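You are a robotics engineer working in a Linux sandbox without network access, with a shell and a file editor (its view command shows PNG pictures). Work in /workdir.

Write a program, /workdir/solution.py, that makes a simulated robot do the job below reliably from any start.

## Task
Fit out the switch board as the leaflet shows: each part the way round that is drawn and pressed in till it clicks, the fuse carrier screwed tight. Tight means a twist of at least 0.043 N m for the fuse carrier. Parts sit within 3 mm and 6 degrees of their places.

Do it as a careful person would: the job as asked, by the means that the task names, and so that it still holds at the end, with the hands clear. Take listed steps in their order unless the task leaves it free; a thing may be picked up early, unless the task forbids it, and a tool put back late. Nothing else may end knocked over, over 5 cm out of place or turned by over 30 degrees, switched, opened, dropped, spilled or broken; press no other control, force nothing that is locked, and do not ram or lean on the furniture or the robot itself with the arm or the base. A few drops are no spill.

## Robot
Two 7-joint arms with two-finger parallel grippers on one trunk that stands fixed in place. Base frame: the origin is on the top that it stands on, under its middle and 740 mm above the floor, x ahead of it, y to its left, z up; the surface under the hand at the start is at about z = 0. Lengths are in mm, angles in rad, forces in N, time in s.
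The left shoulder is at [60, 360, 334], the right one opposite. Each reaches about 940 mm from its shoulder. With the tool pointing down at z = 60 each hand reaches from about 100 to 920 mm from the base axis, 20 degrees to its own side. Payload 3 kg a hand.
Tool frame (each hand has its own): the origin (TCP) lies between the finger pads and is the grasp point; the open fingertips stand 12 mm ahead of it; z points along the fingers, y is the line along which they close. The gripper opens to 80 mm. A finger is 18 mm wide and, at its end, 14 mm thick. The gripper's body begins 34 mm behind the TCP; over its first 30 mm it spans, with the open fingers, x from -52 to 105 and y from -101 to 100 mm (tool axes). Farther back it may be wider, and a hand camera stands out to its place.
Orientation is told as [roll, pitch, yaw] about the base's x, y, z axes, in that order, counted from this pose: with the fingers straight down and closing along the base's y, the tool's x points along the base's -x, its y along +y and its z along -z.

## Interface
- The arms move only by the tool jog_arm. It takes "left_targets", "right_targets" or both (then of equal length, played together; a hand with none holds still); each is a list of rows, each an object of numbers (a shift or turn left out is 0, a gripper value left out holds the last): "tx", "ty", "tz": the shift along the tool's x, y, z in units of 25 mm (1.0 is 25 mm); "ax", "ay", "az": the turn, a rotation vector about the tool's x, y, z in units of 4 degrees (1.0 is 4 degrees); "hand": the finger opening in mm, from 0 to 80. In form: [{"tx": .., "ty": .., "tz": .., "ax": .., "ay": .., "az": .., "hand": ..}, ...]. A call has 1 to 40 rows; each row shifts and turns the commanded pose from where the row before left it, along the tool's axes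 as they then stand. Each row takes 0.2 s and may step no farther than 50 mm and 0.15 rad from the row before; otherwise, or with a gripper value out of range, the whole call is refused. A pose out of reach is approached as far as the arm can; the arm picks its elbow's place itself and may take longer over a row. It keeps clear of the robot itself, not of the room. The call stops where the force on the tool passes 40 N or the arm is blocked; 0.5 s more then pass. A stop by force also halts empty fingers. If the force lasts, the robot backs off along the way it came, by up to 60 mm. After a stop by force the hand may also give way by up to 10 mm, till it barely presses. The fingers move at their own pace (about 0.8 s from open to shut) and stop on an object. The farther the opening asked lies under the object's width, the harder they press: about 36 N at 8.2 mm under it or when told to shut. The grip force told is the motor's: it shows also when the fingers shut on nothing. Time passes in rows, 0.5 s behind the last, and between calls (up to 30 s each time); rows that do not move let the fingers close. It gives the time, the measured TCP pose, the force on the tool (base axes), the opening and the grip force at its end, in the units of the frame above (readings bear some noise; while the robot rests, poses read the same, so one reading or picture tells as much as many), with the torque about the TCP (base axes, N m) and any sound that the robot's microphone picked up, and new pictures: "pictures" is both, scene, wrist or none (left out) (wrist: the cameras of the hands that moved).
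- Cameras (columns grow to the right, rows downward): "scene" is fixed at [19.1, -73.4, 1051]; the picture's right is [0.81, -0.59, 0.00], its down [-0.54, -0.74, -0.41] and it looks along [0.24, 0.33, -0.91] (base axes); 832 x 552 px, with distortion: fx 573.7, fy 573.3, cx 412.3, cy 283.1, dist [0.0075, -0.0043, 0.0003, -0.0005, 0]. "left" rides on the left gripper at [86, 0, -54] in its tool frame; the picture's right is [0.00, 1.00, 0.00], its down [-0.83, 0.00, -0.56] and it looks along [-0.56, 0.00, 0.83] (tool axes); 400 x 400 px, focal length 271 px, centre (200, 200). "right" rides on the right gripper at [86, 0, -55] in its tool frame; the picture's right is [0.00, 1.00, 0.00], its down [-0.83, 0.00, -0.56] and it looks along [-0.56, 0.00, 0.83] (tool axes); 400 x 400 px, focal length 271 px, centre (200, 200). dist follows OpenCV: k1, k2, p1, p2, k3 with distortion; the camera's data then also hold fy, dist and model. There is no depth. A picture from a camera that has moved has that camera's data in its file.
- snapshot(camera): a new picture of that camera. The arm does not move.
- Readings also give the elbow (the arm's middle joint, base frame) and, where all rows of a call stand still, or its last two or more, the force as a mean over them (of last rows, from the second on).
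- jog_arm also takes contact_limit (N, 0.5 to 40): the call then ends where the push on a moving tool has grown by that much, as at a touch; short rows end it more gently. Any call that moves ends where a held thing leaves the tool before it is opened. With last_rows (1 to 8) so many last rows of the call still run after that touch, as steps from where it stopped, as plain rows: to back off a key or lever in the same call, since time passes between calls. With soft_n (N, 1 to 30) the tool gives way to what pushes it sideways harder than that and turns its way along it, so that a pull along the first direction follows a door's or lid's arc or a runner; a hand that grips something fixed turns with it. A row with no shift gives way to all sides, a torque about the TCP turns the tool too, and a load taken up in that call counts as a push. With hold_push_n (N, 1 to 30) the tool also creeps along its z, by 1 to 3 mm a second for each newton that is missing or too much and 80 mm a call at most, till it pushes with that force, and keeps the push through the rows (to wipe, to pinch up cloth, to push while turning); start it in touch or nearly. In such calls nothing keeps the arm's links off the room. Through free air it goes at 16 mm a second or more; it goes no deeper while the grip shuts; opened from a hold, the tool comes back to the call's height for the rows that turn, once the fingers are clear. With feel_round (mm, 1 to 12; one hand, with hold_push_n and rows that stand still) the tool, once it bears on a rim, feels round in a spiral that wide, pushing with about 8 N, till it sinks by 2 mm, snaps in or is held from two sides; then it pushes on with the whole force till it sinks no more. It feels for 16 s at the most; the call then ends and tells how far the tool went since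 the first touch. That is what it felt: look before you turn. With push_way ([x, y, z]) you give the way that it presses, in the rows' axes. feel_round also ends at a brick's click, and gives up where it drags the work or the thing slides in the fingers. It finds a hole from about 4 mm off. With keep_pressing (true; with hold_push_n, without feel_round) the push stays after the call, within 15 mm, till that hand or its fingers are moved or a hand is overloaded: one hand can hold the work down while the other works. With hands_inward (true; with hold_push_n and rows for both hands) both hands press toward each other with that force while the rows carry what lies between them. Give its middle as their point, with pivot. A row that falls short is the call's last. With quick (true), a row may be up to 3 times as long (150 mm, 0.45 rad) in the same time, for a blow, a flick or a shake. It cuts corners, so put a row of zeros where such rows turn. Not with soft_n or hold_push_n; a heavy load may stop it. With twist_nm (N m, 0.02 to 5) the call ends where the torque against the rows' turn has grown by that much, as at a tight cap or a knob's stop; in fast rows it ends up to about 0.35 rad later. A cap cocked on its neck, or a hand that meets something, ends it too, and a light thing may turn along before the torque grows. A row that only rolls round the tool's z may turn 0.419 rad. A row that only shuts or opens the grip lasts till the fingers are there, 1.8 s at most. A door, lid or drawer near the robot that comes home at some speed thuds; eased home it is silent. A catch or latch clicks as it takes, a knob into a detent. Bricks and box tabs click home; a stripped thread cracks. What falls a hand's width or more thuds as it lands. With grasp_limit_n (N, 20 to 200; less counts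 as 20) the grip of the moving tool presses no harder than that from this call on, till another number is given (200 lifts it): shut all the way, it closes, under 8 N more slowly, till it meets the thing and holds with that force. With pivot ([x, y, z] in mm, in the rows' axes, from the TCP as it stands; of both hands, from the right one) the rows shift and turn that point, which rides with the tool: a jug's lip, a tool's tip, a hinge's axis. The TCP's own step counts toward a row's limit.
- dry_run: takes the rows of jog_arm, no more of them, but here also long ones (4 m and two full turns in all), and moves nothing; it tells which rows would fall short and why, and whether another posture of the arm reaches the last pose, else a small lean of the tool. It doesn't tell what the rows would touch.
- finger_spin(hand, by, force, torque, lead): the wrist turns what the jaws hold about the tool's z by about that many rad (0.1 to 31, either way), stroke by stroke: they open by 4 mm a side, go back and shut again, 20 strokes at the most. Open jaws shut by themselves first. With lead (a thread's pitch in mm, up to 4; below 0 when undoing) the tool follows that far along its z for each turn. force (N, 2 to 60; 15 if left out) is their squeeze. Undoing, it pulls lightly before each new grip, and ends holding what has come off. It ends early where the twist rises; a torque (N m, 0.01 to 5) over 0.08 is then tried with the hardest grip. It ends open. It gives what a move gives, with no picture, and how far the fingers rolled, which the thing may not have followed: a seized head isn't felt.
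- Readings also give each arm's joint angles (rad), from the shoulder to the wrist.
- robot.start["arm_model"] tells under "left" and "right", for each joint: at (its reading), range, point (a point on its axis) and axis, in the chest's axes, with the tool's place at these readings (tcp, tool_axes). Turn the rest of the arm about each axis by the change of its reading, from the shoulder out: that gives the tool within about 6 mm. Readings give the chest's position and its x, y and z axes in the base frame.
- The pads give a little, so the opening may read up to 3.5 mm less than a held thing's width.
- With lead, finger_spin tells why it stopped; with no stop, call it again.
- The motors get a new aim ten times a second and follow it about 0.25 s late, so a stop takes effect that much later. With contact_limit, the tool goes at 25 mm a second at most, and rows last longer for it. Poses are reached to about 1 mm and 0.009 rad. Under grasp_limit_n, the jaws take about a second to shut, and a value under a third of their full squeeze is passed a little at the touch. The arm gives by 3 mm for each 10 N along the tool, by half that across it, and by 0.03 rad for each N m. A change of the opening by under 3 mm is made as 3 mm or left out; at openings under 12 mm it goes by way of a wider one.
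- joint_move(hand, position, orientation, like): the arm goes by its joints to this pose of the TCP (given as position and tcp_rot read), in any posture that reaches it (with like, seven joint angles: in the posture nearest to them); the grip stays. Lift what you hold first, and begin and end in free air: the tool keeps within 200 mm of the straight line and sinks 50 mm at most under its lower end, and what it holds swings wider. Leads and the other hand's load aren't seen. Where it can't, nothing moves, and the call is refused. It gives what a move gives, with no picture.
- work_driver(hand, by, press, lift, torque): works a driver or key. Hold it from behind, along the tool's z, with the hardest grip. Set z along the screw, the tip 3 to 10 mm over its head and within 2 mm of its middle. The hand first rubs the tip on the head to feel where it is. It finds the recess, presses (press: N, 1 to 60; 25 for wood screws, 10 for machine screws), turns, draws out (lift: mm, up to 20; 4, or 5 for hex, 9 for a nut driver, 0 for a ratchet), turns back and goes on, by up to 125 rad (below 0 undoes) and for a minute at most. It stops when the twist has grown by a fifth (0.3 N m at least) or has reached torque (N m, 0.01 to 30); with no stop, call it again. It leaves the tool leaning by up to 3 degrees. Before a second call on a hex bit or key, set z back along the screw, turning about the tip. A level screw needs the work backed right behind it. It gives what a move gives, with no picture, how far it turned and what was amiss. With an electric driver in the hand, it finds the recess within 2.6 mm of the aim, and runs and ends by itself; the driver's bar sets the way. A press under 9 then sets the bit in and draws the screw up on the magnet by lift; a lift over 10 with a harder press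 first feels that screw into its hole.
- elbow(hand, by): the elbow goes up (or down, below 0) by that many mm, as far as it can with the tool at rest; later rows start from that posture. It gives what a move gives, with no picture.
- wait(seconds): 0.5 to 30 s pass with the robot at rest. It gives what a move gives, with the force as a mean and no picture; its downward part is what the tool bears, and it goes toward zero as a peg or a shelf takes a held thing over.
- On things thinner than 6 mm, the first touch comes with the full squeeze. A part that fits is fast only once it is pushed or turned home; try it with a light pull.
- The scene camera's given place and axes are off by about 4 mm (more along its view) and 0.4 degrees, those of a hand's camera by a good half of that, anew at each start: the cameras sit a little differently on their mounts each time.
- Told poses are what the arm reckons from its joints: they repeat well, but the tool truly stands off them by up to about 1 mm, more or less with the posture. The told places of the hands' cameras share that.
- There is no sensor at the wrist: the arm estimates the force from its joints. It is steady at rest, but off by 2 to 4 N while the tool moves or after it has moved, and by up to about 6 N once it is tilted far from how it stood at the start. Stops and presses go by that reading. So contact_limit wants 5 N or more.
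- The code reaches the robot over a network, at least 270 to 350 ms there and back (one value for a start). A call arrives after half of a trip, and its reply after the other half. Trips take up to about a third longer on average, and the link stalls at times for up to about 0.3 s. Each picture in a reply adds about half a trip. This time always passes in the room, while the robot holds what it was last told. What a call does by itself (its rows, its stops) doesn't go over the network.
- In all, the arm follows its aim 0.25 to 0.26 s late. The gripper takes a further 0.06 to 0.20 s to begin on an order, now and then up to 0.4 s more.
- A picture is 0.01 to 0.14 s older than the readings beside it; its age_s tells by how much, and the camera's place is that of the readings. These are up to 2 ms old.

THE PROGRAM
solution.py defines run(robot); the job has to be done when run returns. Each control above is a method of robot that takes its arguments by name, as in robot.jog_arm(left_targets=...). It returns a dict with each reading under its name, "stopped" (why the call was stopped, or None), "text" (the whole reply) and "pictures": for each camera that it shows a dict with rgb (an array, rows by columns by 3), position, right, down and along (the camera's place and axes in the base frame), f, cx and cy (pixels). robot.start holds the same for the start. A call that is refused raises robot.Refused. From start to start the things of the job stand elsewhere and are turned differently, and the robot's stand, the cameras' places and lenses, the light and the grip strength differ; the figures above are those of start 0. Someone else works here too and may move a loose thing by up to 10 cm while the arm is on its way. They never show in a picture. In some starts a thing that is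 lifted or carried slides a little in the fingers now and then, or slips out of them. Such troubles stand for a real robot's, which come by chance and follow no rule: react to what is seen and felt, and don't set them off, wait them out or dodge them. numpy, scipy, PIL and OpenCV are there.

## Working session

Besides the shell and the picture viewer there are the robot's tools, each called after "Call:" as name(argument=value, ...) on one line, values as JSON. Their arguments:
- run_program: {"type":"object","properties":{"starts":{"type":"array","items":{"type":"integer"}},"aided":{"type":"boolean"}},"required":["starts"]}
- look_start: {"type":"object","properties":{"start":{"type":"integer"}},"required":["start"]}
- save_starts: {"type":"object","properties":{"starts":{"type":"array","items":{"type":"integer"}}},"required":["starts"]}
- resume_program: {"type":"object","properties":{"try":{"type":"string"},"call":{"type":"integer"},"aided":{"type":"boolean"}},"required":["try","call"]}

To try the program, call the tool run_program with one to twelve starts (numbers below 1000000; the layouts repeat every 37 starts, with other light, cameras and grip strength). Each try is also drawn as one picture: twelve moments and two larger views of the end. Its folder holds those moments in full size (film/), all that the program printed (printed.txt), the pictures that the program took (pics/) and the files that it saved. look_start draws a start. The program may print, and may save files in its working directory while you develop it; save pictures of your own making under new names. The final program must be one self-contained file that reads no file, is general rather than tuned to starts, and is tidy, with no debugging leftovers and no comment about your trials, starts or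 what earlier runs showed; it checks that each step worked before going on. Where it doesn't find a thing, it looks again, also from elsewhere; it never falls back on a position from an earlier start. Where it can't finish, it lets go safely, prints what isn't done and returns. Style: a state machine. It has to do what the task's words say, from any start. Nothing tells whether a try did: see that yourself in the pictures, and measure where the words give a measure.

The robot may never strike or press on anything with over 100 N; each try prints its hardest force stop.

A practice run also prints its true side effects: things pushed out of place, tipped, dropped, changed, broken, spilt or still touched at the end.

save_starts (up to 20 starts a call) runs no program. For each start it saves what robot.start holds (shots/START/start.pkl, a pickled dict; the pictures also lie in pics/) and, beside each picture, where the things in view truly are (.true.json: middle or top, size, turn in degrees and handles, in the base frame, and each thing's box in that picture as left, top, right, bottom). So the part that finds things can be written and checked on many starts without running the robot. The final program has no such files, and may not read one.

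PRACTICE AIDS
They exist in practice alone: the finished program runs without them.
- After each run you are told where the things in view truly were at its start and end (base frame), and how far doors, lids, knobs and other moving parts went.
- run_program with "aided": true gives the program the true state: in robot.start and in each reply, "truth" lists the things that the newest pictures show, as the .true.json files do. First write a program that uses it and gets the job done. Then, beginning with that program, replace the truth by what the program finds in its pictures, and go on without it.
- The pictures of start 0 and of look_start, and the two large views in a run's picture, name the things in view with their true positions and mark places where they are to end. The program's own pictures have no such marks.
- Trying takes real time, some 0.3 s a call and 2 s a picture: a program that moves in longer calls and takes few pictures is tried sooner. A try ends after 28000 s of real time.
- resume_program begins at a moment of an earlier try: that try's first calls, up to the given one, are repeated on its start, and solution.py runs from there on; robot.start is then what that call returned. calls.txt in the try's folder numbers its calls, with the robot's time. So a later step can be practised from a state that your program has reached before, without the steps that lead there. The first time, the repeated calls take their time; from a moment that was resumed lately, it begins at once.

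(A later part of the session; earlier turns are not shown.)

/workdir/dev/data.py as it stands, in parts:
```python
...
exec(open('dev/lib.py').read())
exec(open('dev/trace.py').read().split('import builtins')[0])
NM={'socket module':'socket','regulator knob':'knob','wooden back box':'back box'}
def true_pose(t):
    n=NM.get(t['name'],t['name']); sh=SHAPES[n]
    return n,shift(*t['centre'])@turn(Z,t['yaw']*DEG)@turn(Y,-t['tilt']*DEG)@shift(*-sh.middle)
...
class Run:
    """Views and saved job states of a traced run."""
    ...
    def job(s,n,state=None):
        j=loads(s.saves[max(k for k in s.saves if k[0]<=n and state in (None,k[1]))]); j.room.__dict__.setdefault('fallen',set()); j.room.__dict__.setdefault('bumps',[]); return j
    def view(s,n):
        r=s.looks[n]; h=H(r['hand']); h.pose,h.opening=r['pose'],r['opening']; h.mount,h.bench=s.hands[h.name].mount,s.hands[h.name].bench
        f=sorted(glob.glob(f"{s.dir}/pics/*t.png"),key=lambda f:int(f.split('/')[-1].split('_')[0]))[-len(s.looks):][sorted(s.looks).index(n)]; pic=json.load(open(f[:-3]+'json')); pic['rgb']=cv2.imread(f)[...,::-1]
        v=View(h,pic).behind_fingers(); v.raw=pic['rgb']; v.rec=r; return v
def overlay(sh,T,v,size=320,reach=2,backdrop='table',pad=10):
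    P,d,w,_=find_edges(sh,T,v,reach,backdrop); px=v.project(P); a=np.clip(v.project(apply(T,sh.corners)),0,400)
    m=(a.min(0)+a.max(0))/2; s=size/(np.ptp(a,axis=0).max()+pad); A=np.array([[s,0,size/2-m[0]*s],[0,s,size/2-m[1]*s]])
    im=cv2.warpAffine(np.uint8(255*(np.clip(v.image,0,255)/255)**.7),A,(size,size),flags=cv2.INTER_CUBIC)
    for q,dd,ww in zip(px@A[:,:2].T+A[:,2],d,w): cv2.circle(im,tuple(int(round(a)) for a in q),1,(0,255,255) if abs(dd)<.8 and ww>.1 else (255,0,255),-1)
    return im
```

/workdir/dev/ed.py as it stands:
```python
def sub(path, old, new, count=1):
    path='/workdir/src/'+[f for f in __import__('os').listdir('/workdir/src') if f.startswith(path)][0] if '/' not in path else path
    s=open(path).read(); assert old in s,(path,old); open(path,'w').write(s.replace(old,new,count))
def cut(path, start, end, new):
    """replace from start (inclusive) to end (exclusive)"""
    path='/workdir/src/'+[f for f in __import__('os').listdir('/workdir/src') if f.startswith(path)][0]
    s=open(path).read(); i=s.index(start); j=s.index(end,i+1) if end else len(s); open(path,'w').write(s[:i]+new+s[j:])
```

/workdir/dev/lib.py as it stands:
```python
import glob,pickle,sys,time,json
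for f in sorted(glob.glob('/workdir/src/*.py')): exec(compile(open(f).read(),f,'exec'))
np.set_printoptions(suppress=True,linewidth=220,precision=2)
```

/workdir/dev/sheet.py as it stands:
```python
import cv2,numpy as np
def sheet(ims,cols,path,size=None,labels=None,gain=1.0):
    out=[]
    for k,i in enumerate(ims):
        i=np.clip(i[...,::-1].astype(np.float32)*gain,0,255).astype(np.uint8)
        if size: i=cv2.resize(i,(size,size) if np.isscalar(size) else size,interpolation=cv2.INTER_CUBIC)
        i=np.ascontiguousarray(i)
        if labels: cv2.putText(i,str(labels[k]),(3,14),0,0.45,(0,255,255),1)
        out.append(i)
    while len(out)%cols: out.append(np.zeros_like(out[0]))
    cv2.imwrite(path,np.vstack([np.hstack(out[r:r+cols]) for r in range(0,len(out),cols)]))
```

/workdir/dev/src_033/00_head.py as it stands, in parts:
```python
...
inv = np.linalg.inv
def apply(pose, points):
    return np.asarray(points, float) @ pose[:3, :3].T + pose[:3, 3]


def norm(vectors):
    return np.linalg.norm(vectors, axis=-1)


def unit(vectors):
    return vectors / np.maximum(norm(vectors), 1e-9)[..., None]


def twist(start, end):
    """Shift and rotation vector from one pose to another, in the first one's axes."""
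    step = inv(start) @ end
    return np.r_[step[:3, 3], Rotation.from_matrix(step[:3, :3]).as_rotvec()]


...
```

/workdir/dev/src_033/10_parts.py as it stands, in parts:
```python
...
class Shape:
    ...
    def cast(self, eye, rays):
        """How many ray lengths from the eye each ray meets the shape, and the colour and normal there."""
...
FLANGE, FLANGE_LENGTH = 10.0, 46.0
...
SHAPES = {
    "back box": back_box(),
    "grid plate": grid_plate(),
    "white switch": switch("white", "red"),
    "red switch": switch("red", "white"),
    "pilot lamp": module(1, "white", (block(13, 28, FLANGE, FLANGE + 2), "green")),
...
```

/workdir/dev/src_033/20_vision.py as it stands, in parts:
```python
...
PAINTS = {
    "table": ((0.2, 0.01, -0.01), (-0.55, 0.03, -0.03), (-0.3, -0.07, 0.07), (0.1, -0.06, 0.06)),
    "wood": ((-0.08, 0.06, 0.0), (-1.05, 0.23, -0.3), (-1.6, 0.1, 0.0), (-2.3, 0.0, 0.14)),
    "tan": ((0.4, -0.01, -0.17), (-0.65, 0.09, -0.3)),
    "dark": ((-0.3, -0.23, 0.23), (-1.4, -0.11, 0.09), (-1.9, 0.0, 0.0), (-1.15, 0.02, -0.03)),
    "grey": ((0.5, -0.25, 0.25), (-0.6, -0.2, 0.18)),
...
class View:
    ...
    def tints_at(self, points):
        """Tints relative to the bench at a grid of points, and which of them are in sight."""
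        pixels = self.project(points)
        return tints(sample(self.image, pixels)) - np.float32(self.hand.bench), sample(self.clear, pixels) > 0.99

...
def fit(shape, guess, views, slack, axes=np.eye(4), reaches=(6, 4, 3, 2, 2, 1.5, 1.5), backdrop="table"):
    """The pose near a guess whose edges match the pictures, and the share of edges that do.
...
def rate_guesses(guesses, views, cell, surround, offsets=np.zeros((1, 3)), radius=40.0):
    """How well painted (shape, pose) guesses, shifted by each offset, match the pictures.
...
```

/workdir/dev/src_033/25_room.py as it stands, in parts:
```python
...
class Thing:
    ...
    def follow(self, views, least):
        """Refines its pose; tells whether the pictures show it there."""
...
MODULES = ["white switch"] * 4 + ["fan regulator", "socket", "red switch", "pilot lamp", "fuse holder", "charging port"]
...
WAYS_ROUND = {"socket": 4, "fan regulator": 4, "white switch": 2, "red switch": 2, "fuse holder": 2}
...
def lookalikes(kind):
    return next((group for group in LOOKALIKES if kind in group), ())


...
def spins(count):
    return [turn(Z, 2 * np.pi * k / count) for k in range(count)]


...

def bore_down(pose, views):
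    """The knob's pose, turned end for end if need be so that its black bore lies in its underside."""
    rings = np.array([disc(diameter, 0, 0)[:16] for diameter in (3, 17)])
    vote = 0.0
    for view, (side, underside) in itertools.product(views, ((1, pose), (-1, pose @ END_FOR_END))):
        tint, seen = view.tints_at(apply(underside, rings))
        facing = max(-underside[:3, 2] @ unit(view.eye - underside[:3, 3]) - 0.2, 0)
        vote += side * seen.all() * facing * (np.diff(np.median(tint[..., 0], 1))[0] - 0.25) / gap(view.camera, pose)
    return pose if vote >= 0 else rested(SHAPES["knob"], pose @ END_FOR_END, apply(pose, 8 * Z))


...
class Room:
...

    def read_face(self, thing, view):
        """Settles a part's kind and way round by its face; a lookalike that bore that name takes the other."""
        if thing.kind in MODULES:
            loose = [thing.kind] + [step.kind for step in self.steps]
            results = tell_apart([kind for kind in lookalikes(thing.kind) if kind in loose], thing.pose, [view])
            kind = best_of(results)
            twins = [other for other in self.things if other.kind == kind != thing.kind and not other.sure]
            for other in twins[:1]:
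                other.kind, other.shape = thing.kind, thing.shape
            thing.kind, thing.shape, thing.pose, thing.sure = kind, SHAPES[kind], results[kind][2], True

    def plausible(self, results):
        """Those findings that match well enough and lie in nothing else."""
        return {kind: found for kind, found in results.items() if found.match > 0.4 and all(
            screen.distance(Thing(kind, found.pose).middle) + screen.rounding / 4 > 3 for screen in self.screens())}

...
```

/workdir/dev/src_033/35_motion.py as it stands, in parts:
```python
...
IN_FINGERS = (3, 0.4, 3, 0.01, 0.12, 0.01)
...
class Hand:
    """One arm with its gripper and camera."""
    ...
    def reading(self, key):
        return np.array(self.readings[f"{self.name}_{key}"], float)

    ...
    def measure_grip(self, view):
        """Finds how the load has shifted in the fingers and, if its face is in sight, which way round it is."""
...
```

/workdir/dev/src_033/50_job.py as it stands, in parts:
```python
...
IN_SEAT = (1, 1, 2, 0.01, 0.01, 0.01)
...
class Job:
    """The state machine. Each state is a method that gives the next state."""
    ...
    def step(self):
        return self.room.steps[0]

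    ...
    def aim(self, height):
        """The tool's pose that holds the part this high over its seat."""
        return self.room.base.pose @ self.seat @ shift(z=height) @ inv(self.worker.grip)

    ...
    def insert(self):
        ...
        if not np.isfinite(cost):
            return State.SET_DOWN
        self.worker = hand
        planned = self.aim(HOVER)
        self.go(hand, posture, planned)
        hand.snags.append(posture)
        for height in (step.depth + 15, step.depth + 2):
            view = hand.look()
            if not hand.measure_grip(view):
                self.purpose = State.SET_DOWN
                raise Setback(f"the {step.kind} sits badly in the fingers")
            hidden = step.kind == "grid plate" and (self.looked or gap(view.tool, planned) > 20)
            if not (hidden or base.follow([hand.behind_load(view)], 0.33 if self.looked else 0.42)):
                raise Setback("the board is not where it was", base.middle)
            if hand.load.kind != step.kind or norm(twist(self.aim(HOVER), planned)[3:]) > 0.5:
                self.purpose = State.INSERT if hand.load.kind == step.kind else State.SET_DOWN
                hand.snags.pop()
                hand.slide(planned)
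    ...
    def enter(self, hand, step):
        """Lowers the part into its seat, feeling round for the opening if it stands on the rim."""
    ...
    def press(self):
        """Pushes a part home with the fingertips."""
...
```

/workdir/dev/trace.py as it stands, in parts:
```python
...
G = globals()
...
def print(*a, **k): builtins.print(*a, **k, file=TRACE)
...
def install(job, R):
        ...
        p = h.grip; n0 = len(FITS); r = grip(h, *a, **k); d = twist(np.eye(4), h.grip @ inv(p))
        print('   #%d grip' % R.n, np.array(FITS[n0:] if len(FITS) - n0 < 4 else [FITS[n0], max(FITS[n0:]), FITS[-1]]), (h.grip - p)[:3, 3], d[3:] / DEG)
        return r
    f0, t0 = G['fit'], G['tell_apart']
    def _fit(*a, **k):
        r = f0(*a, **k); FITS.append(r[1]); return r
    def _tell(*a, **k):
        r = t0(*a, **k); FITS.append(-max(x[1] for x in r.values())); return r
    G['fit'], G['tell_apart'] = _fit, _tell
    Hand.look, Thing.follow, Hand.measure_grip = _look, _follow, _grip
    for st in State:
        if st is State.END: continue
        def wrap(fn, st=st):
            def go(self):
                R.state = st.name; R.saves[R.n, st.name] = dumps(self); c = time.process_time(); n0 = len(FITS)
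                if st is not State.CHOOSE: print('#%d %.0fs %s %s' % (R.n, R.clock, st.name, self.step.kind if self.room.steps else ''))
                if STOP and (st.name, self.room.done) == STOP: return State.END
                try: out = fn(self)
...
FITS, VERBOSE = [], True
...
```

```bash
cd /workdir && cat > dev/t43.py <<'E'
exec(open('dev/data.py').read())
ims=[]
def scores(kinds,pose,v):
    g=[(k,i,pose@s) for k in kinds for i,s in enumerate(spins(WAYS_ROUND.get(k,1)))]
    sc,ar=rate_guesses([(SHAPES[k],p) for k,_,p in g],[v],0.6,0.0)
    return ' '.join('%s%d:%.0f'%(k[0],i,s) for (k,i,_),s in zip(g,sc[:,0])),ar[0]
for name,ns in (('033_start53',(341,343,349,402)),('033_start93',(350,352,357,367))):
    R=Run(name)
    for n in ns:
        v=R.view(n); r=v.rec
        if r['load']:
            pose,_=fit(SHAPES['fan regulator'],v.tool@r['grip'],[v],IN_FINGERS,v.tool,backdrop=None)
        else:
            t=R.job(n-1,'FETCH').way.thing; t.follow([v],0); pose=t.pose
        print(name[-2:],n,r['state'],*scores(('socket','fan regulator'),pose,v))
        ims.append(overlay(SHAPES['fan regulator'],pose,v,300,1.5,backdrop=None,pad=20))
cv2.imwrite('/tmp/a.png',np.vstack([np.hstack(ims[i:i+4]) for i in range(0,len(ims),4)])[...,::-1])
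E
python3 dev/t43.py
```

```text
53 341 FETCH s0:1804 s1:1809 s2:1798 s3:1789 f0:1987 f1:1830 f2:1829 f3:1838 2610.72
53 343 FETCH s0:1755 s1:1730 s2:1750 s3:1710 f0:1888 f1:1726 f2:1756 f3:1730 2624.7599999999998
53 349 INSERT s0:1081 s1:1020 s2:1073 s3:1036 f0:1074 f1:1039 f2:1050 f3:1031 2592.72
53 402 INSERT s0:1080 s1:1015 s2:1082 s3:1039 f0:1078 f1:1036 f2:1057 f3:1029 2597.04
93 350 FETCH s0:1770 s1:1788 s2:1775 s3:1782 f0:1952 f1:1819 f2:1809 f3:1831 2580.8399999999997
93 352 FETCH s0:1034 s1:1098 s2:1024 s3:1092 f0:1122 f1:1092 f2:1033 f3:1093 2596.68
93 357 SET_DOWN s0:1074 s1:1043 s2:1043 s3:1045 f0:1069 f1:1009 f2:1057 f3:1007 2584.7999999999997
93 367 FETCH s0:2296 s1:2115 s2:2094 s3:2116 f0:2142 f1:2111 f2:2123 f3:2121 2607.8399999999997
```

View /tmp/a.png

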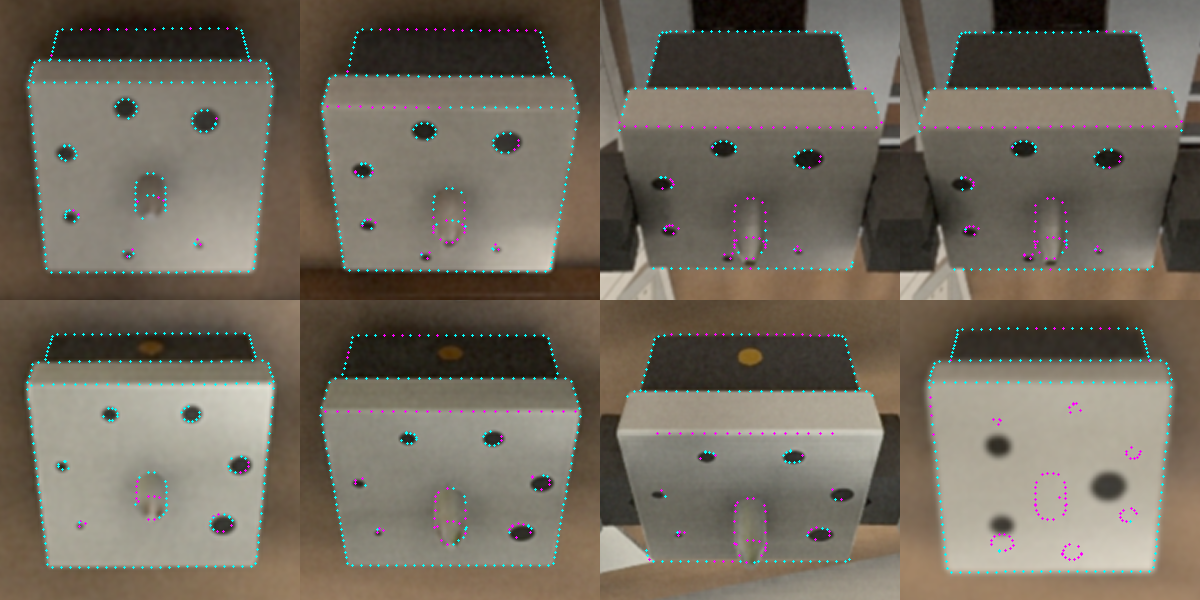

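```bash
cd /workdir && cat > /tmp/e.py <<'E'
exec(open('dev/ed.py').read())
sub('25','''def bore_down(''','''def face_match(shape, pose, view):
    """How well the markings on a module's face match a picture, whatever shadows lie on it: from -1 to 1."""
    x, y = np.meshgrid(np.arange(shape.low[0] + 2, shape.high[0] - 2, 0.5), np.arange(-20.5, 20.6, 0.5))
    points, eye = np.stack([x, y, np.full_like(x, FLANGE)], -1), apply(inv(pose), view.eye)
    paints = shape.cast(eye, points.reshape(-1, 3) - eye)[1]
    drawn = np.reshape([PAINTS[paint][0] for paint in paints], points.shape)
    shown, seen = view.tints_at(apply(pose, points))
    drawn, shown = ((gaussian_filter(tint, (1, 1, 0)) - gaussian_filter(tint, (12, 12, 0)))[seen].ravel()
                    for tint in (drawn, shown))
    return unit(drawn) @ unit(shown)


def bore_down(''')
cut('25','    def read_face(self','    def plausible','''    def read_face(self, thing, view):
        """Settles a module's kind and way round by its face; a lookalike that bore that name takes the other."""
        wanted = [step.kind for step in self.steps]
        readings = [(face_match(SHAPES[kind], thing.pose @ spin, view), kind, thing.pose @ spin)
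                    for kind in lookalikes(thing.kind) if kind in wanted and kind in MODULES
                    for spin in spins(WAYS_ROUND.get(kind, 1))]
        match, kind, pose = max(readings, key=lambda reading: reading[0], default=(0, None, None))
        if match > 0.4:
            twins = [other for other in self.things if other.kind == kind != thing.kind]
            if len(twins) >= wanted.count(kind):
                other = min(twins, key=lambda twin: twin.sure)
                other.kind, other.shape, other.sure = thing.kind, thing.shape, False
            thing.kind, thing.shape, thing.pose, thing.sure = kind, SHAPES[kind], pose, True

''')
E
python3 /tmp/e.py; cat > dev/faces.py <<'E'
"""faces.py RUNS: face_match on every picture in which a face is read"""
exec(open('dev/data.py').read())
rows=collections.defaultdict(list)
for a in sys.argv[1:]:
  for d in sorted(glob.glob(f'runs/{a}*')):
    R=Run(d.split('/')[-1])
    for n in sorted(R.looks):
        r=R.looks[n]
        if r['load'] in MODULES and r['grip'][2,2]<-0.7 and r['state'] in('HAND_OVER','INSERT','SET_DOWN'):
            v=R.view(n); kind=r['load']; pose,s=fit(SHAPES[kind],v.tool@r['grip'],[v],IN_FINGERS,v.tool,backdrop=None)
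            if s<0.35: continue
        elif r['state']=='FETCH':
            t=R.job(n-1,'FETCH').way.thing
            if t.kind not in MODULES or t.askew or t.pose[2,2]<0.9: continue
            v=R.view(n); kind=t.kind
            if not t.follow([v],0.3) or t.pose[:3,2]@unit(v.eye-t.middle)<0.6: continue
            pose=t.pose
        else: continue
        g=sorted([(face_match(SHAPES[k],pose@s,v),k,i) for k in lookalikes(kind) for i,s in enumerate(spins(WAYS_ROUND.get(k,1)))],reverse=True)
        T=[(norm(np.array(x['centre'])-apply(pose,SHAPES[kind].middle)),x) for x in r['truth'] or []]; dist,x=min(T,key=lambda a:a[0],default=(99,None))
        bad=''
        if dist<8:
            k,P=true_pose(x); q=pose@spins(WAYS_ROUND.get(g[0][1],1))[g[0][2]]
            if k!=g[0][1] or (x['tilt']<10 and k in WAYS_ROUND and q[:3,0]@P[:3,0]<0.8): bad='WRONG '+k
        else: bad='?'
        rows[g[0][1],r['state']].append((round(g[0][0],2),round(g[1][0],2) if len(g)>1 else 0,d[-2:],n,bad))
for k,v in sorted(rows.items()):
    print(k,len(v),'min best',min(v)[:4],'max second',max(v,key=lambda a:a[1])[:4],'unchecked',sum(a[4]=='?' for a in v),[a for a in v if a[4].startswith('W')][:4])
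E
timeout 560 python3 dev/faces.py 031 032 033 2>&1 | sed 's/np.float64//g' | cut -c1-230
```

```text
('charging port', 'FETCH') 2 min best ((0.84), 0, '58', 1132) max second ((0.84), 0, '58', 1132) unchecked 0 []
('charging port', 'HAND_OVER') 10 min best ((0.7), 0, '50', 670) max second ((0.73), 0, '58', 1069) unchecked 0 []
('charging port', 'INSERT') 18 min best ((0.8), 0, '50', 676) max second ((0.81), 0, '58', 1139) unchecked 0 []
('charging port', 'SET_DOWN') 1 min best ((0.75), 0, '58', 1125) max second ((0.75), 0, '58', 1125) unchecked 0 []
('fan regulator', 'FETCH') 53 min best ((0.81), (0.07), '74', 371) max second ((0.88), (0.15), '79', 305) unchecked 0 []
('fan regulator', 'HAND_OVER') 1 min best ((0.75), (0.21), '60', 581) max second ((0.75), (0.21), '60', 581) unchecked 0 []
('fan regulator', 'INSERT') 24 min best ((0.67), (0.05), '74', 377) max second ((0.74), (0.1), '76', 303) unchecked 0 []
('fan regulator', 'SET_DOWN') 13 min best ((0.64), (-0.04), '92', 354) max second ((0.7), (0.04), '50', 379) unchecked 0 []
('fuse holder', 'FETCH') 4 min best ((0.69), (-0.01), '52', 537) max second ((0.71), (0.0), '52', 535) unchecked 0 []
('fuse holder', 'HAND_OVER') 11 min best ((0.13), (-0.01), '82', 450) max second ((0.2), (-0.01), '58', 1027) unchecked 0 []
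('fuse holder', 'INSERT') 18 min best ((0.62), (-0.02), '79', 522) max second ((0.64), (0.01), '82', 507) unchecked 0 []
('fuse holder', 'SET_DOWN') 1 min best ((0.83), (0.01), '52', 528) max second ((0.83), (0.01), '52', 528) unchecked 0 []
('pilot lamp', 'FETCH') 2 min best ((0.87), (-0.01), '58', 892) max second ((0.87), (-0.01), '58', 892) unchecked 0 []
('pilot lamp', 'HAND_OVER') 10 min best ((0.32), (-0.01), '79', 458) max second ((0.67), (0.06), '58', 881) unchecked 0 []
('pilot lamp', 'INSERT') 18 min best ((0.69), (-0.02), '50', 550) max second ((0.86), (-0.01), '58', 902) unchecked 0 []
('pilot lamp', 'SET_DOWN') 1 min best ((0.82), (-0.02), '58', 885) max second ((0.82), (-0.02), '58', 885) unchecked 0 []
('red switch', 'HAND_OVER') 10 min best ((0.23), (0.15), '52', 389) max second ((0.38), (0.34), '96', 369) unchecked 0 []
('red switch', 'INSERT') 20 min best ((0.79), (0.09), '52', 408) max second ((0.86), (0.1), '58', 788) unchecked 0 []
('socket', 'FETCH') 40 min best ((0.73), (0.19), '74', 34) max second ((0.86), (0.2), '96', 327) unchecked 0 []
('socket', 'INSERT') 47 min best ((0.81), (0.17), '92', 397) max second ((0.84), (0.22), '58', 670) unchecked 0 []
('socket', 'SET_DOWN') 10 min best ((0.65), (0.22), '74', 39) max second ((0.65), (0.22), '74', 39) unchecked 0 []
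('white switch', 'FETCH') 14 min best ((0.89), (-0.11), '53', 502) max second ((0.97), (0.03), '58', 360) unchecked 0 []
('white switch', 'HAND_OVER') 55 min best ((0.63), (-0.11), '53', 171) max second ((0.74), (-0.04), '92', 261) unchecked 0 []
('white switch', 'INSERT') 99 min best ((0.88), (0.12), '93', 215) max second ((0.9), (0.13), '93', 213) unchecked 0 []
('white switch', 'SET_DOWN') 4 min best ((0.92), (0.03), '58', 407) max second ((0.92), (0.03), '58', 407) unchecked 0 []
```

```bash
cd /workdir && cat > dev/t44.py <<'E'
exec(open('dev/data.py').read())
ims=[]
for name,n in (('033_start82',450),('031_start58',1027),('033_start79',458),('032_start52',389),('032_start96',369)):
    R=Run(name); v=R.view(n); r=v.rec; sh=SHAPES[r['load']]
    pose,s=fit(sh,v.tool@r['grip'],[v],IN_FINGERS,v.tool,backdrop=None); print(s,[round(face_match(sh,pose@q,v),2) for q in spins(2)])
    ims.append(overlay(sh,pose,v,240,1.5,backdrop=None,pad=20))
cv2.imwrite('/tmp/a.png',np.hstack(ims)[...,::-1])
E
python3 dev/t44.py
```

```text
0.9387755102040817 [np.float64(0.13), np.float64(-0.01)]
0.89 [np.float64(0.2), np.float64(-0.01)]
0.567741935483871 [np.float64(0.32), np.float64(0.28)]
0.7346938775510204 [np.float64(0.15), np.float64(0.23)]
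0.6148648648648649 [np.float64(0.38), np.float64(0.34)]
```

View /tmp/a.png

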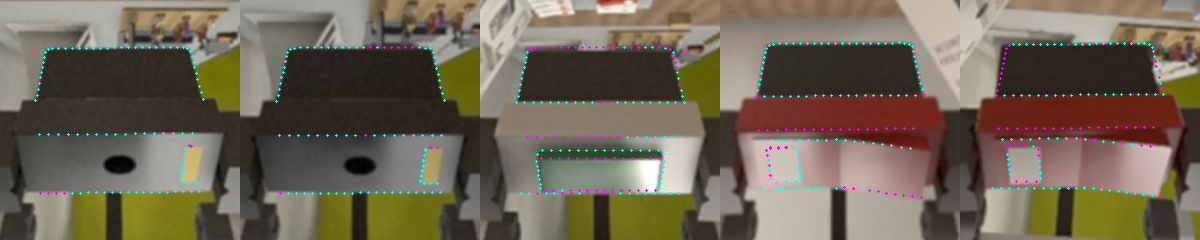

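```bash
cd /workdir && cat > /tmp/e.py <<'E'
exec(open('dev/ed.py').read())
cut('25','    drawn, shown = ((gaussian_filter','def bore_down','''    details = [gaussian_filter(tint, (1, 1, 0)) - gaussian_filter(tint, (12, 12, 0)) for tint in (drawn, shown)]
    drawn, shown = (unit((detail[seen] * (0.5, 1, 1)).ravel()) for detail in details)
    return drawn @ shown


''')
sub('50','''            if not hand.measure_grip(view):
                self.purpose''','''            if not hand.measure_grip(view) or step.kind in MODULES and not hand.load.sure:
                self.purpose''')
E
python3 /tmp/e.py; python3 dev/t44.py; timeout 560 python3 dev/faces.py 031 032 033 2>&1 | sed 's/np.float64//g; s/[()]//g' | cut -c1-150
```

```text
0.9387755102040817 [np.float64(0.33), np.float64(-0.01)]
0.89 [np.float64(0.42), np.float64(-0.01)]
0.567741935483871 [np.float64(0.44), np.float64(0.41)]
0.7346938775510204 [np.float64(0.15), np.float64(0.25)]
0.6148648648648649 [np.float64(0.38), np.float64(0.31)]
'charging port', 'FETCH' 2 min best 0.84, 0, '58', 1132 max second 0.84, 0, '58', 1132 unchecked 0 []
'charging port', 'HAND_OVER' 10 min best 0.71, 0, '50', 670 max second 0.75, 0, '58', 1069 unchecked 0 []
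'charging port', 'INSERT' 18 min best 0.8, 0, '50', 676 max second 0.81, 0, '58', 1139 unchecked 0 []
'charging port', 'SET_DOWN' 1 min best 0.77, 0, '58', 1125 max second 0.77, 0, '58', 1125 unchecked 0 []
'fan regulator', 'FETCH' 53 min best 0.8, 0.07, '74', 371 max second 0.87, 0.15, '79', 305 unchecked 0 []
'fan regulator', 'HAND_OVER' 1 min best 0.73, 0.22, '60', 581 max second 0.73, 0.22, '60', 581 unchecked 0 []
'fan regulator', 'INSERT' 24 min best 0.66, 0.05, '74', 377 max second 0.73, 0.1, '76', 303 unchecked 0 []
'fan regulator', 'SET_DOWN' 13 min best 0.6, 0.01, '92', 74 max second 0.69, 0.04, '50', 379 unchecked 0 []
'fuse holder', 'FETCH' 4 min best 0.81, -0.01, '52', 481 max second 0.81, -0.0, '52', 483 unchecked 0 []
'fuse holder', 'HAND_OVER' 11 min best 0.33, -0.01, '82', 450 max second 0.69, -0.0, '52', 525 unchecked 0 []
'fuse holder', 'INSERT' 18 min best 0.75, -0.02, '82', 505 max second 0.82, -0.0, '58', 1033 unchecked 0 []
'fuse holder', 'SET_DOWN' 1 min best 0.86, -0.0, '52', 528 max second 0.86, -0.0, '52', 528 unchecked 0 []
'pilot lamp', 'FETCH' 2 min best 0.88, -0.1, '58', 892 max second 0.88, -0.1, '58', 892 unchecked 0 []
'pilot lamp', 'HAND_OVER' 10 min best 0.44, -0.03, '79', 458 max second 0.55, -0.02, '58', 827 unchecked 0 []
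'pilot lamp', 'INSERT' 18 min best 0.76, -0.03, '50', 550 max second 0.76, -0.02, '50', 548 unchecked 0 []
'pilot lamp', 'SET_DOWN' 1 min best 0.87, -0.13, '58', 885 max second 0.87, -0.13, '58', 885 unchecked 0 []
'red switch', 'HAND_OVER' 10 min best 0.24, 0.16, '50', 497 max second 0.38, 0.31, '96', 369 unchecked 0 []
'red switch', 'INSERT' 20 min best 0.73, 0.11, '52', 408 max second 0.73, 0.12, '52', 393 unchecked 0 []
'socket', 'FETCH' 40 min best 0.73, 0.19, '74', 34 max second 0.85, 0.2, '96', 327 unchecked 0 []
'socket', 'INSERT' 47 min best 0.8, 0.17, '92', 397 max second 0.81, 0.22, '60', 836 unchecked 0 []
'socket', 'SET_DOWN' 10 min best 0.64, 0.22, '74', 39 max second 0.64, 0.22, '74', 39 unchecked 0 []
'white switch', 'FETCH' 14 min best 0.93, -0.04, '53', 502 max second 0.98, 0.01, '53', 616 unchecked 0 []
'white switch', 'HAND_OVER' 55 min best 0.78, -0.08, '93', 166 max second 0.85, -0.03, '52', 161 unchecked 0 []
'white switch', 'INSERT' 99 min best 0.94, 0.0, '52', 167 max second 0.96, 0.02, '58', 435 unchecked 0 []
'white switch', 'SET_DOWN' 4 min best 0.96, 0.01, '58', 407 max second 0.96, 0.01, '58', 407 unchecked 0 []
```

```bash
cd /workdir && sed -i 's/        if match > 0.4:\n            twins/X/' src/25_room.py && python3 - <<'E'
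exec(open('dev/ed.py').read())
sub('25','''        if match > 0.4:
            twins''','''        if match > 0.5:
            twins''')
E
python3 dev/show.py 033_start93 70 132 -v | cut -c1-200; grep -h "plate" runs/033_start93/trace.txt | sed -n 1,30p | grep follow | cut -c1-200; for s in 74 76 79 82; do python3 dev/show.py 033_start$s | cut -c1-220; done
```

```text
== 033_start93
 #70 follow back box True [0.79] [-0.19 0.25 -0.09] 0.0 
#73 217s SET_DOWN grid plate
 #77 jog_arm stopped in row 4 (right hand): the force on the tool changed by as much as was asked; the {} F [0.6, 3.6, -5.8] w 12.0
 way 0.3 grid plate [422. 646. 8.] left INSERT tilt 0 w 33.6 cpu 5.6
#79 235s FETCH grid plate
 #84 follow grid plate True [0.74] [-0.42 0.03 0. ] 0.2 
 #86 follow grid plate True [0.73] [0.22 0. 0.1 ] 0.1 
#89 260s INSERT grid plate
 #94 grip [0.84] [0.06 0.35 0.27] [ 0.51 -0.47 0.07]
 #94 follow back box True [0.67] [ 2.56 -0.02 -0.01] 0.3 
 #96 grip [0.82] [ 0.07 -0.27 -0.26] [-0.48 0.27 -0.07]
 #98 jog_arm stopped in row 4 (left hand): the force on the tool changed by as much as was asked; the c {} F [-0.3, 1.6, -0.8] w 33.0
 entered [ 0.41 0.4 5.14 0. -0. -0. ]
 nudged [ 0.61 0.4 5.14 0. -0. -0. ]
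 #102 jog_arm None {'the left tool went since the first touch': [-0.1, 0.9, -0.2]} F [1.8, 5.1, 4.5] w 33.0
 felt [-0.06 0.32 4.93 0. 0. -0.02]
INSERT: the grid plate did not enter its seat
#103 298s RECOVER grid plate
#103 298s LOOK_AROUND grid plate
 things socket 287,264; fan regulator 360,253; fuse holder 179,416; pilot lamp 367,112; fuse stand 262,684; white switch 211,528; red switch 158,253; charging port 196,68; white switch 486,4
#114 327s INSERT grid plate
 #118 grip [0.21 0.93 0.18] [-0.17 -0.08 10.11] [-0.03 -4.63 -0.13]
 #120 grip [0.84] [ 0.42 -0.05 0.48] [ 0.1 0.01 -0.09]
 entered [-0.33 -0.42 1.68 0. 0. 0. ]
 #125 jog_arm None {'heard': 'snap'} F [-5.2, 3.8, 20.7] w 32.8
 pressed [-0.23 -0.12 0.48 -0. 0. 0. ] snap
#128 354s VERIFY grid plate
 #129 follow board True [0.77] [ 0.61 -0.7 0.56] 0.2 
 seen 0.9143302180685359 [ 0.13 0.06 0.09 -0. 0. -0. ] True
 way 1.3 board [501. 120. 30.] left SET_DOWN tilt 0 w 33.6 cpu 17.1
#129 354s FETCH white switch
 #132 follow board True [0.81] [-0.11 0.09 -0.3 ] 0.1 
   #84 follow grid plate True [0.74] [-0.42  0.03  0.  ] 0.2 [('grid plate', [-0.1, -0.3, -0.1], -87.0, 0)]
   #86 follow grid plate True [0.73] [0.22 0.   0.1 ] 0.1 [('grid plate', [-0.3, -0.3, -0.2], -87.0, 0)]
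   #129 follow board True [0.77] [ 0.61 -0.7   0.56] 0.2 [('wooden back box', [-1.3, 0.9, -4.6], -91.0, 0), ('grid plate', [-1.3, 0.9, 20.4], 89.0, 0)]
   #132 follow board True [0.81] [-0.11  0.09 -0.3 ] 0.1 [('wooden back box', [-1.2, 0.8, -4.3], -91.0, 0), ('grid plate', [-1.2, 0.8, 20.7], 89.0, 0)]
   #134 follow board True [0.8] [-0.14 -0.    0.08] 0.1 [('wooden back box', [-1.0, 0.7, -4.4], -91.0, 0), ('grid plate', [-1.0, 0.7, 20.6], 89.0, 0)]
   #170 follow board True [0.8] [-0.65 -0.93  0.05] 0.2 [('wooden back box', [-0.2, 0.2, -4.1], -45.0, 0), ('grid plate', [-0.2, 0.2, 20.9], 135.0, 0)]
   #172 follow board True [0.73] [ 0.22 -0.08  0.09] 0.1 [('wooden back box', [-0.5, 0.2, -4.2], -45.0, 0), ('grid plate', [-0.5, 0.2, 20.8], 135.0, 0)]
   #186 follow board True [0.74] [-0.08 -1.4   0.  ] 0.1 [('wooden back box', [-0.4, 0.6, -4.2], -45.0, 0), ('grid plate', [-0.4, 0.6, 20.8], 135.0, 0)]
   #213 follow board True [0.77] [-0.08 -0.25  0.14] 0.1 [('wooden back box', [-0.4, 0.8, -11.3], -45.0, 0), ('grid plate', [-0.4, 0.8, 13.7], 135.0, 0)]
   #215 follow board True [0.71] [-0.16  0.01 -0.05] 0.1 [('wooden back box', [-0.2, 0.8, -11.2], -45.0, 0), ('grid plate', [-0.2, 0.8, 13.8], 135.0, 0)]
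   #227 follow board True [0.71] [-0.16 -0.39 -0.01] 0.0 [('wooden back box', [-0.1, 0.2, -11.2], -45.0, 0), ('grid plate', [-0.1, 0.2, 13.8], 135.0, 0)]
   #272 follow board True [0.74] [-0.07  0.17 -0.08] 0.1 [('wooden back box', [-0.1, -0.0, -11.1], -45.0, 0), ('grid plate', [-0.1, -0.0, 13.9], 135.0, 0)]
   #274 follow board True [0.69] [-0.03  0.23 -0.04] 0.0 [('wooden back box', [-0.0, -0.3, -11.1], -45.0, 0), ('grid plate', [-0.0, -0.3, 13.9], 135.0, 0)]
== 033_start74
  Ri Su Fe Se Fe
#48  #48 follow back box False [0.29] [0. 0. 0.] 0.0 
#48 FETCH: the back box is not where it was
  Re Lo Fe Se Fe Se Fe Se Fe Se Fe
#116  #116 jog_arm stopped in row 4 (right hand): the held thing left the tool; the commanded pose is now the {} F [1.7, -1.4, 1.3] w 0.0
#116 FETCH: the back box slipped out of the fingers
  Re Lo Fe Se Fe In Ve:plat Fe Ha In Ve:swit Fe Ha In Ve:swit Fe Ha In Ve:swit Fe Se Fe Ha In
#331  pressed [-0.5 -0.99 1.37 -0.01 -0. 0. ]
  Ve:swit Pr Ve:swit Fe Se Fe In Ve:regu Fe In
#408  felt [-2.95 0.19 21.13 0. 0. -0.02]
#408 INSERT: the socket did not enter its seat
  Re In
#415  pressed [ 0.51 0.03 -0.22 0.01 -0.01 0. ]
  Ve:sock Fe Se Fe Ha In
#479  pressed [ 0.13 0.02 1.02 -0.01 0. 0. ]
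  Ve:swit Pr Ve:swit Fe Se Fe Fe Ha In Ve:lamp Fe Ha In
#597  pressed [ 0.42 0.18 0.48 0. -0. 0.01]
  Ve:hold Pr Ve:hold Fe Ha In Ve:port Fe Se Fe Ha In Sc Ve:carr Fe Se Fe In Ve:knob Fi
#781 END #783 1756s fitted 13 cpu 382
== 033_start76
  Ri Su Fe In Ve:plat Fe Ha In Ve:swit Fe Ha In Ve:swit Fe Se Fe Ha In Ve:swit Fe Se Fe
#214  #214 follow white switch False [0.01 0.96 0.01 0.01] [0. 0. 0.] 0.0 []
#214 FETCH: the white switch is not where it was
  Re Lo
#222  #222 follow white switch False [0.03 0.96 0.03 0.04] [0. 0. 0.] 0.0 []
  Fe Ha In Ve:swit Fe Fe Se Fe In Ve:regu Fe Se Fe In Ve:sock Fe Se Fe Ha In Ve:swit Fe Ha In Ve:lamp Fe Ha In Ve:hold Fe Ha In
#533  pressed [ 0.31 0.3 0.25 0.01 0.01 -0. ]
  Ve:port Pr Ve:port Fe Se Fe Ha In
#608  felt [ 2.16 -0.96 -0.9 -0. -0. 0.01]
  Sc Ve:carr Fe In Ve:knob Fi
#640 END #641 1284s fitted 13 cpu 72
== 033_start79
  Ri Su Fe Se Fe Se Fe Se Fe Se Fe In Ve:plat Fe Ha In
#138  #138 POSTURE [-0.49 -0.01 0.49 2.68 0. 0.47 -1.56] [0.41, -0.014, -0.407, 2.677, -0.026, 0.473, -1.534]
  Ve:swit Fe Ha In Ve:swit Fe Ha In
#220  #220 POSTURE [ 0.44 -0.01 -0.33 2.67 -0. 0.47 -1.44] [0.789, -0.009, -0.677, 2.67, -0.007, 0.473, -1.436]
  Ve:swit Fe Se Fe Ha In Ve:swit Fe In
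#315  pressed [ 0.11 -0.41 0.34 0. -0.01 0. ]
  Ve:regu Fe In
#346  pressed [0.5 0.05 1.05 0.01 0.01 0.01]
  Ve:sock Pr Ve:sock Fe Se Fe Ha In Ve:swit Fe Ha In Ve:lamp Fe Se Fe Ha In Ve:hold Fe Se Fe Ha In Ve:port Fe Ha In Sc Ve:carr Fe Se Fe In Ve:knob Fi
#699 END #701 1464s fitted 13 cpu 127
== 033_start82
  Ri Su Fe In Ve:plat Fe Ha In Ve:swit Fe Ha In Ve:swit Fe Ha In Ve:swit Fe Se Fe Ha In Ve:swit Fe In Ve:regu Fe Se Fe In Ve:sock Fe Se
#296  #296 POSTURE [ 1.11 0.41 0.01 2.28 -0. 0.3 0.04] [0.969, 0.326, 0.229, 2.419, 0.155, 0.34, -1.199]
#296  #296 joint_move stopped (left hand): the held thing left the tool; the commanded pose is now the measured {} F [-0.1, 0.5, 0.3] w 0.0
#296 SET_DOWN: the red switch slipped out of the fingers
  Re Lo Fe Ha In Ve:swit Fe Ha In
#372  pressed [ 0.51 0.21 9.13 -0. -0. 0. ]
  Ve:lamp Pr Ve:lamp Fe Se Fe Ha
#420  #420 POSTURE [ 0.46 0.36 0.52 2.34 0.72 0.34 -0.28] [0.867, 0.34, 0.194, 2.416, 0.332, 0.176, 0.632]
#420  #420 joint_move stopped (left hand): the held thing left the tool; the commanded pose is now the measured {} F [0.4, 0.2, -0.4] w 0.0
#420 HAND_OVER: the fuse holder slipped out of the fingers
  Re Lo Fe Ha In
#453  #453 joint_move stopped (right hand): the held thing left the tool; the commanded pose is now the measured {'heard': 'thud'} F [0.7, 0.1, 1.8] w 0.0
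#453 INSERT: the fuse holder slipped out of the fingers
  Re Lo Fe Se Fe Ha In Ve:hold Fe Se Fe Ha In
#568  pressed [ 0.78 -0.18 0.75 -0. 0.01 -0. ]
  Ve:port Pr Ve:port Fe Se Fe Ha In Sc Ve:carr Fe In Ve:knob Fi
#677 END #679 1300s fitted 13 cpu 67
```

```bash
cd /workdir; python3 - <<'E'
import re
p='src/50_job.py'; s=open(p).read()
s=re.sub(r'\n *print\("   [a-z ]+",[^\n]*','',s); open(p,'w').write(s)
p='dev/trace.py'; s=open(p).read()
s=s.replace("""    G['fit'], G['tell_apart'] = _fit, _tell
""","""    b0, m0, press, enter = G['best_fit'], G['face_match'], Hand.press, Job.enter
    def _best(*a, **k):
        r = b0(*a, **k)
        if R.state == 'VERIFY' and a[3] is IN_SEAT: print('   seen %.2f' % r[1], twist(a[4], r[0]), job.caught)
        return r
    def _face(*a):
        r = m0(*a); FITS.append(-r); return r
    def _press(h, limit, **k):
        press(h, limit, **k)
        if R.state == 'INSERT': print('   nudged' if limit < 15 else '   pressed', twist(h.pose, job.aim(0)), h.sounds)
        else: print('   pressed again', h.pose[2, 3], h.sounds)
    def _enter(j, hand, step):
        try: enter(j, hand, step)
        finally:
            if hand.load: print('   entered', twist(hand.pose, j.aim(0)))
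    G['fit'], G['tell_apart'], G['best_fit'], G['face_match'], Hand.press, Job.enter = _fit, _tell, _best, _face, _press, _enter
""")
open(p,'w').write(s)
E
grep -n "print" src/*.py; cat src/*.py > /tmp/all.py; awk 'length>120{print FILENAME":"FNR": "length}' src/*.py; python3 -m pyflakes /tmp/all.py 2>&1 | head -3; python3 - <<'E'
import ast,collections,re
s=open('/tmp/all.py').read(); t=ast.parse(s)
names=collections.Counter(re.findall(r'[A-Za-z_]\w*',s))
defs=[n.name for n in ast.walk(t) if isinstance(n,(ast.FunctionDef,ast.ClassDef))]+[x.id for n in t.body if isinstance(n,ast.Assign) for tt in n.targets for x in ast.walk(tt) if isinstance(x,ast.Name)]
print([d for d in defs if names[d]<2])
attrs={n.attr for n in ast.walk(t) if isinstance(n,ast.Attribute) and isinstance(n.ctx,ast.Store)}-{n.attr for n in ast.walk(t) if isinstance(n,ast.Attribute) and isinstance(n.ctx,ast.Load)}
print(attrs)
for f in ast.walk(t):
    if isinstance(f,ast.FunctionDef):
        st={n.id for n in ast.walk(f) if isinstance(n,ast.Name) and isinstance(n.ctx,ast.Store)}|{a.arg for a in f.args.args}; ld={n.id for n in ast.walk(f) if isinstance(n,ast.Name) and isinstance(n.ctx,ast.Load)}
        u=st-ld-{'_','self'}
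        if u: print(f.name,u)
E
cat dev/show.py
```

```text
src/50_job.py:39:                print(f"{state.name}: {error}")
src/50_job.py:387:            print(f"Not done: the {step.kind} is not fitted.")
src/25_room.py:150: 122
src/25_room.py:469: 121
src/25_room.py:471: 123
src/25_room.py:499: 124
src/35_motion.py:105: 124
src/35_motion.py:230: 124
src/40_plan.py:36: 126
src/40_plan.py:182: 122
src/40_plan.py:254: 121
src/40_plan.py:300: 121
src/40_plan.py:369: 124
src/50_job.py:162: 126
python3.13: No module named pyflakes
['run', '__lt__', '__bool__', 'rise', 'survey', 'look_around', 'choose', 'fetch', 'hand_over', 'insert', 'screw', 'verify', 'recover', 'finish']
set()
meeting {'kind'}
verify {'pose'}
"""show.py run [from [to]] : condensed trace; -v for all lines"""
import sys,glob,re
v='-v' in sys.argv; a=[x for x in sys.argv[1:] if x!='-v']
lo=int(a[1]) if len(a)>1 else 0; hi=int(a[2]) if len(a)>2 else 1e9
for f in sorted(glob.glob(f'/workdir/runs/{a[0]}*/printed.txt')):
    print('==',f.split('/')[-2]); n=0; out=[]; seq=[]; f=f.replace('printed','trace') if glob.glob(f.replace('printed','trace')) else f
    for l in open(f):
        l=l.rstrip(); m=re.match(r'\s*#(\d+)',l); n=int(m[1]) if m else n
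        if not lo<=n<=hi: continue
        if v: out.append(re.sub(r' +',' ',re.sub(r'\[\(.*','',l))[:190]); continue
        m=re.match(r'#\d+ \d+s (\w+) ?(.*)',l)
        if m: seq.append(m[1][0]+m[1][1].lower()+(':'+m[2].split()[-1][:4] if m[1]=='VERIFY' and m[2] else '')); continue
        odd=not l.startswith(' ') or 'POSTURE' in l or 'passed its limit' in l or ('False' in l and 'follow' in l) or 'out of reach' in l or 'felt' in l or ('pressed' in l and 'snap' not in l) or 'left the' in l or 'NOTE' in l
        if odd:
            if seq: out.append('  '+' '.join(seq)); seq=[]
            out.append('#%d '%n+re.sub(r' +',' ',re.sub(r'\[\(.*','',l))[:170])
    if seq: out.append('  '+' '.join(seq))
    print('\n'.join(out))
```

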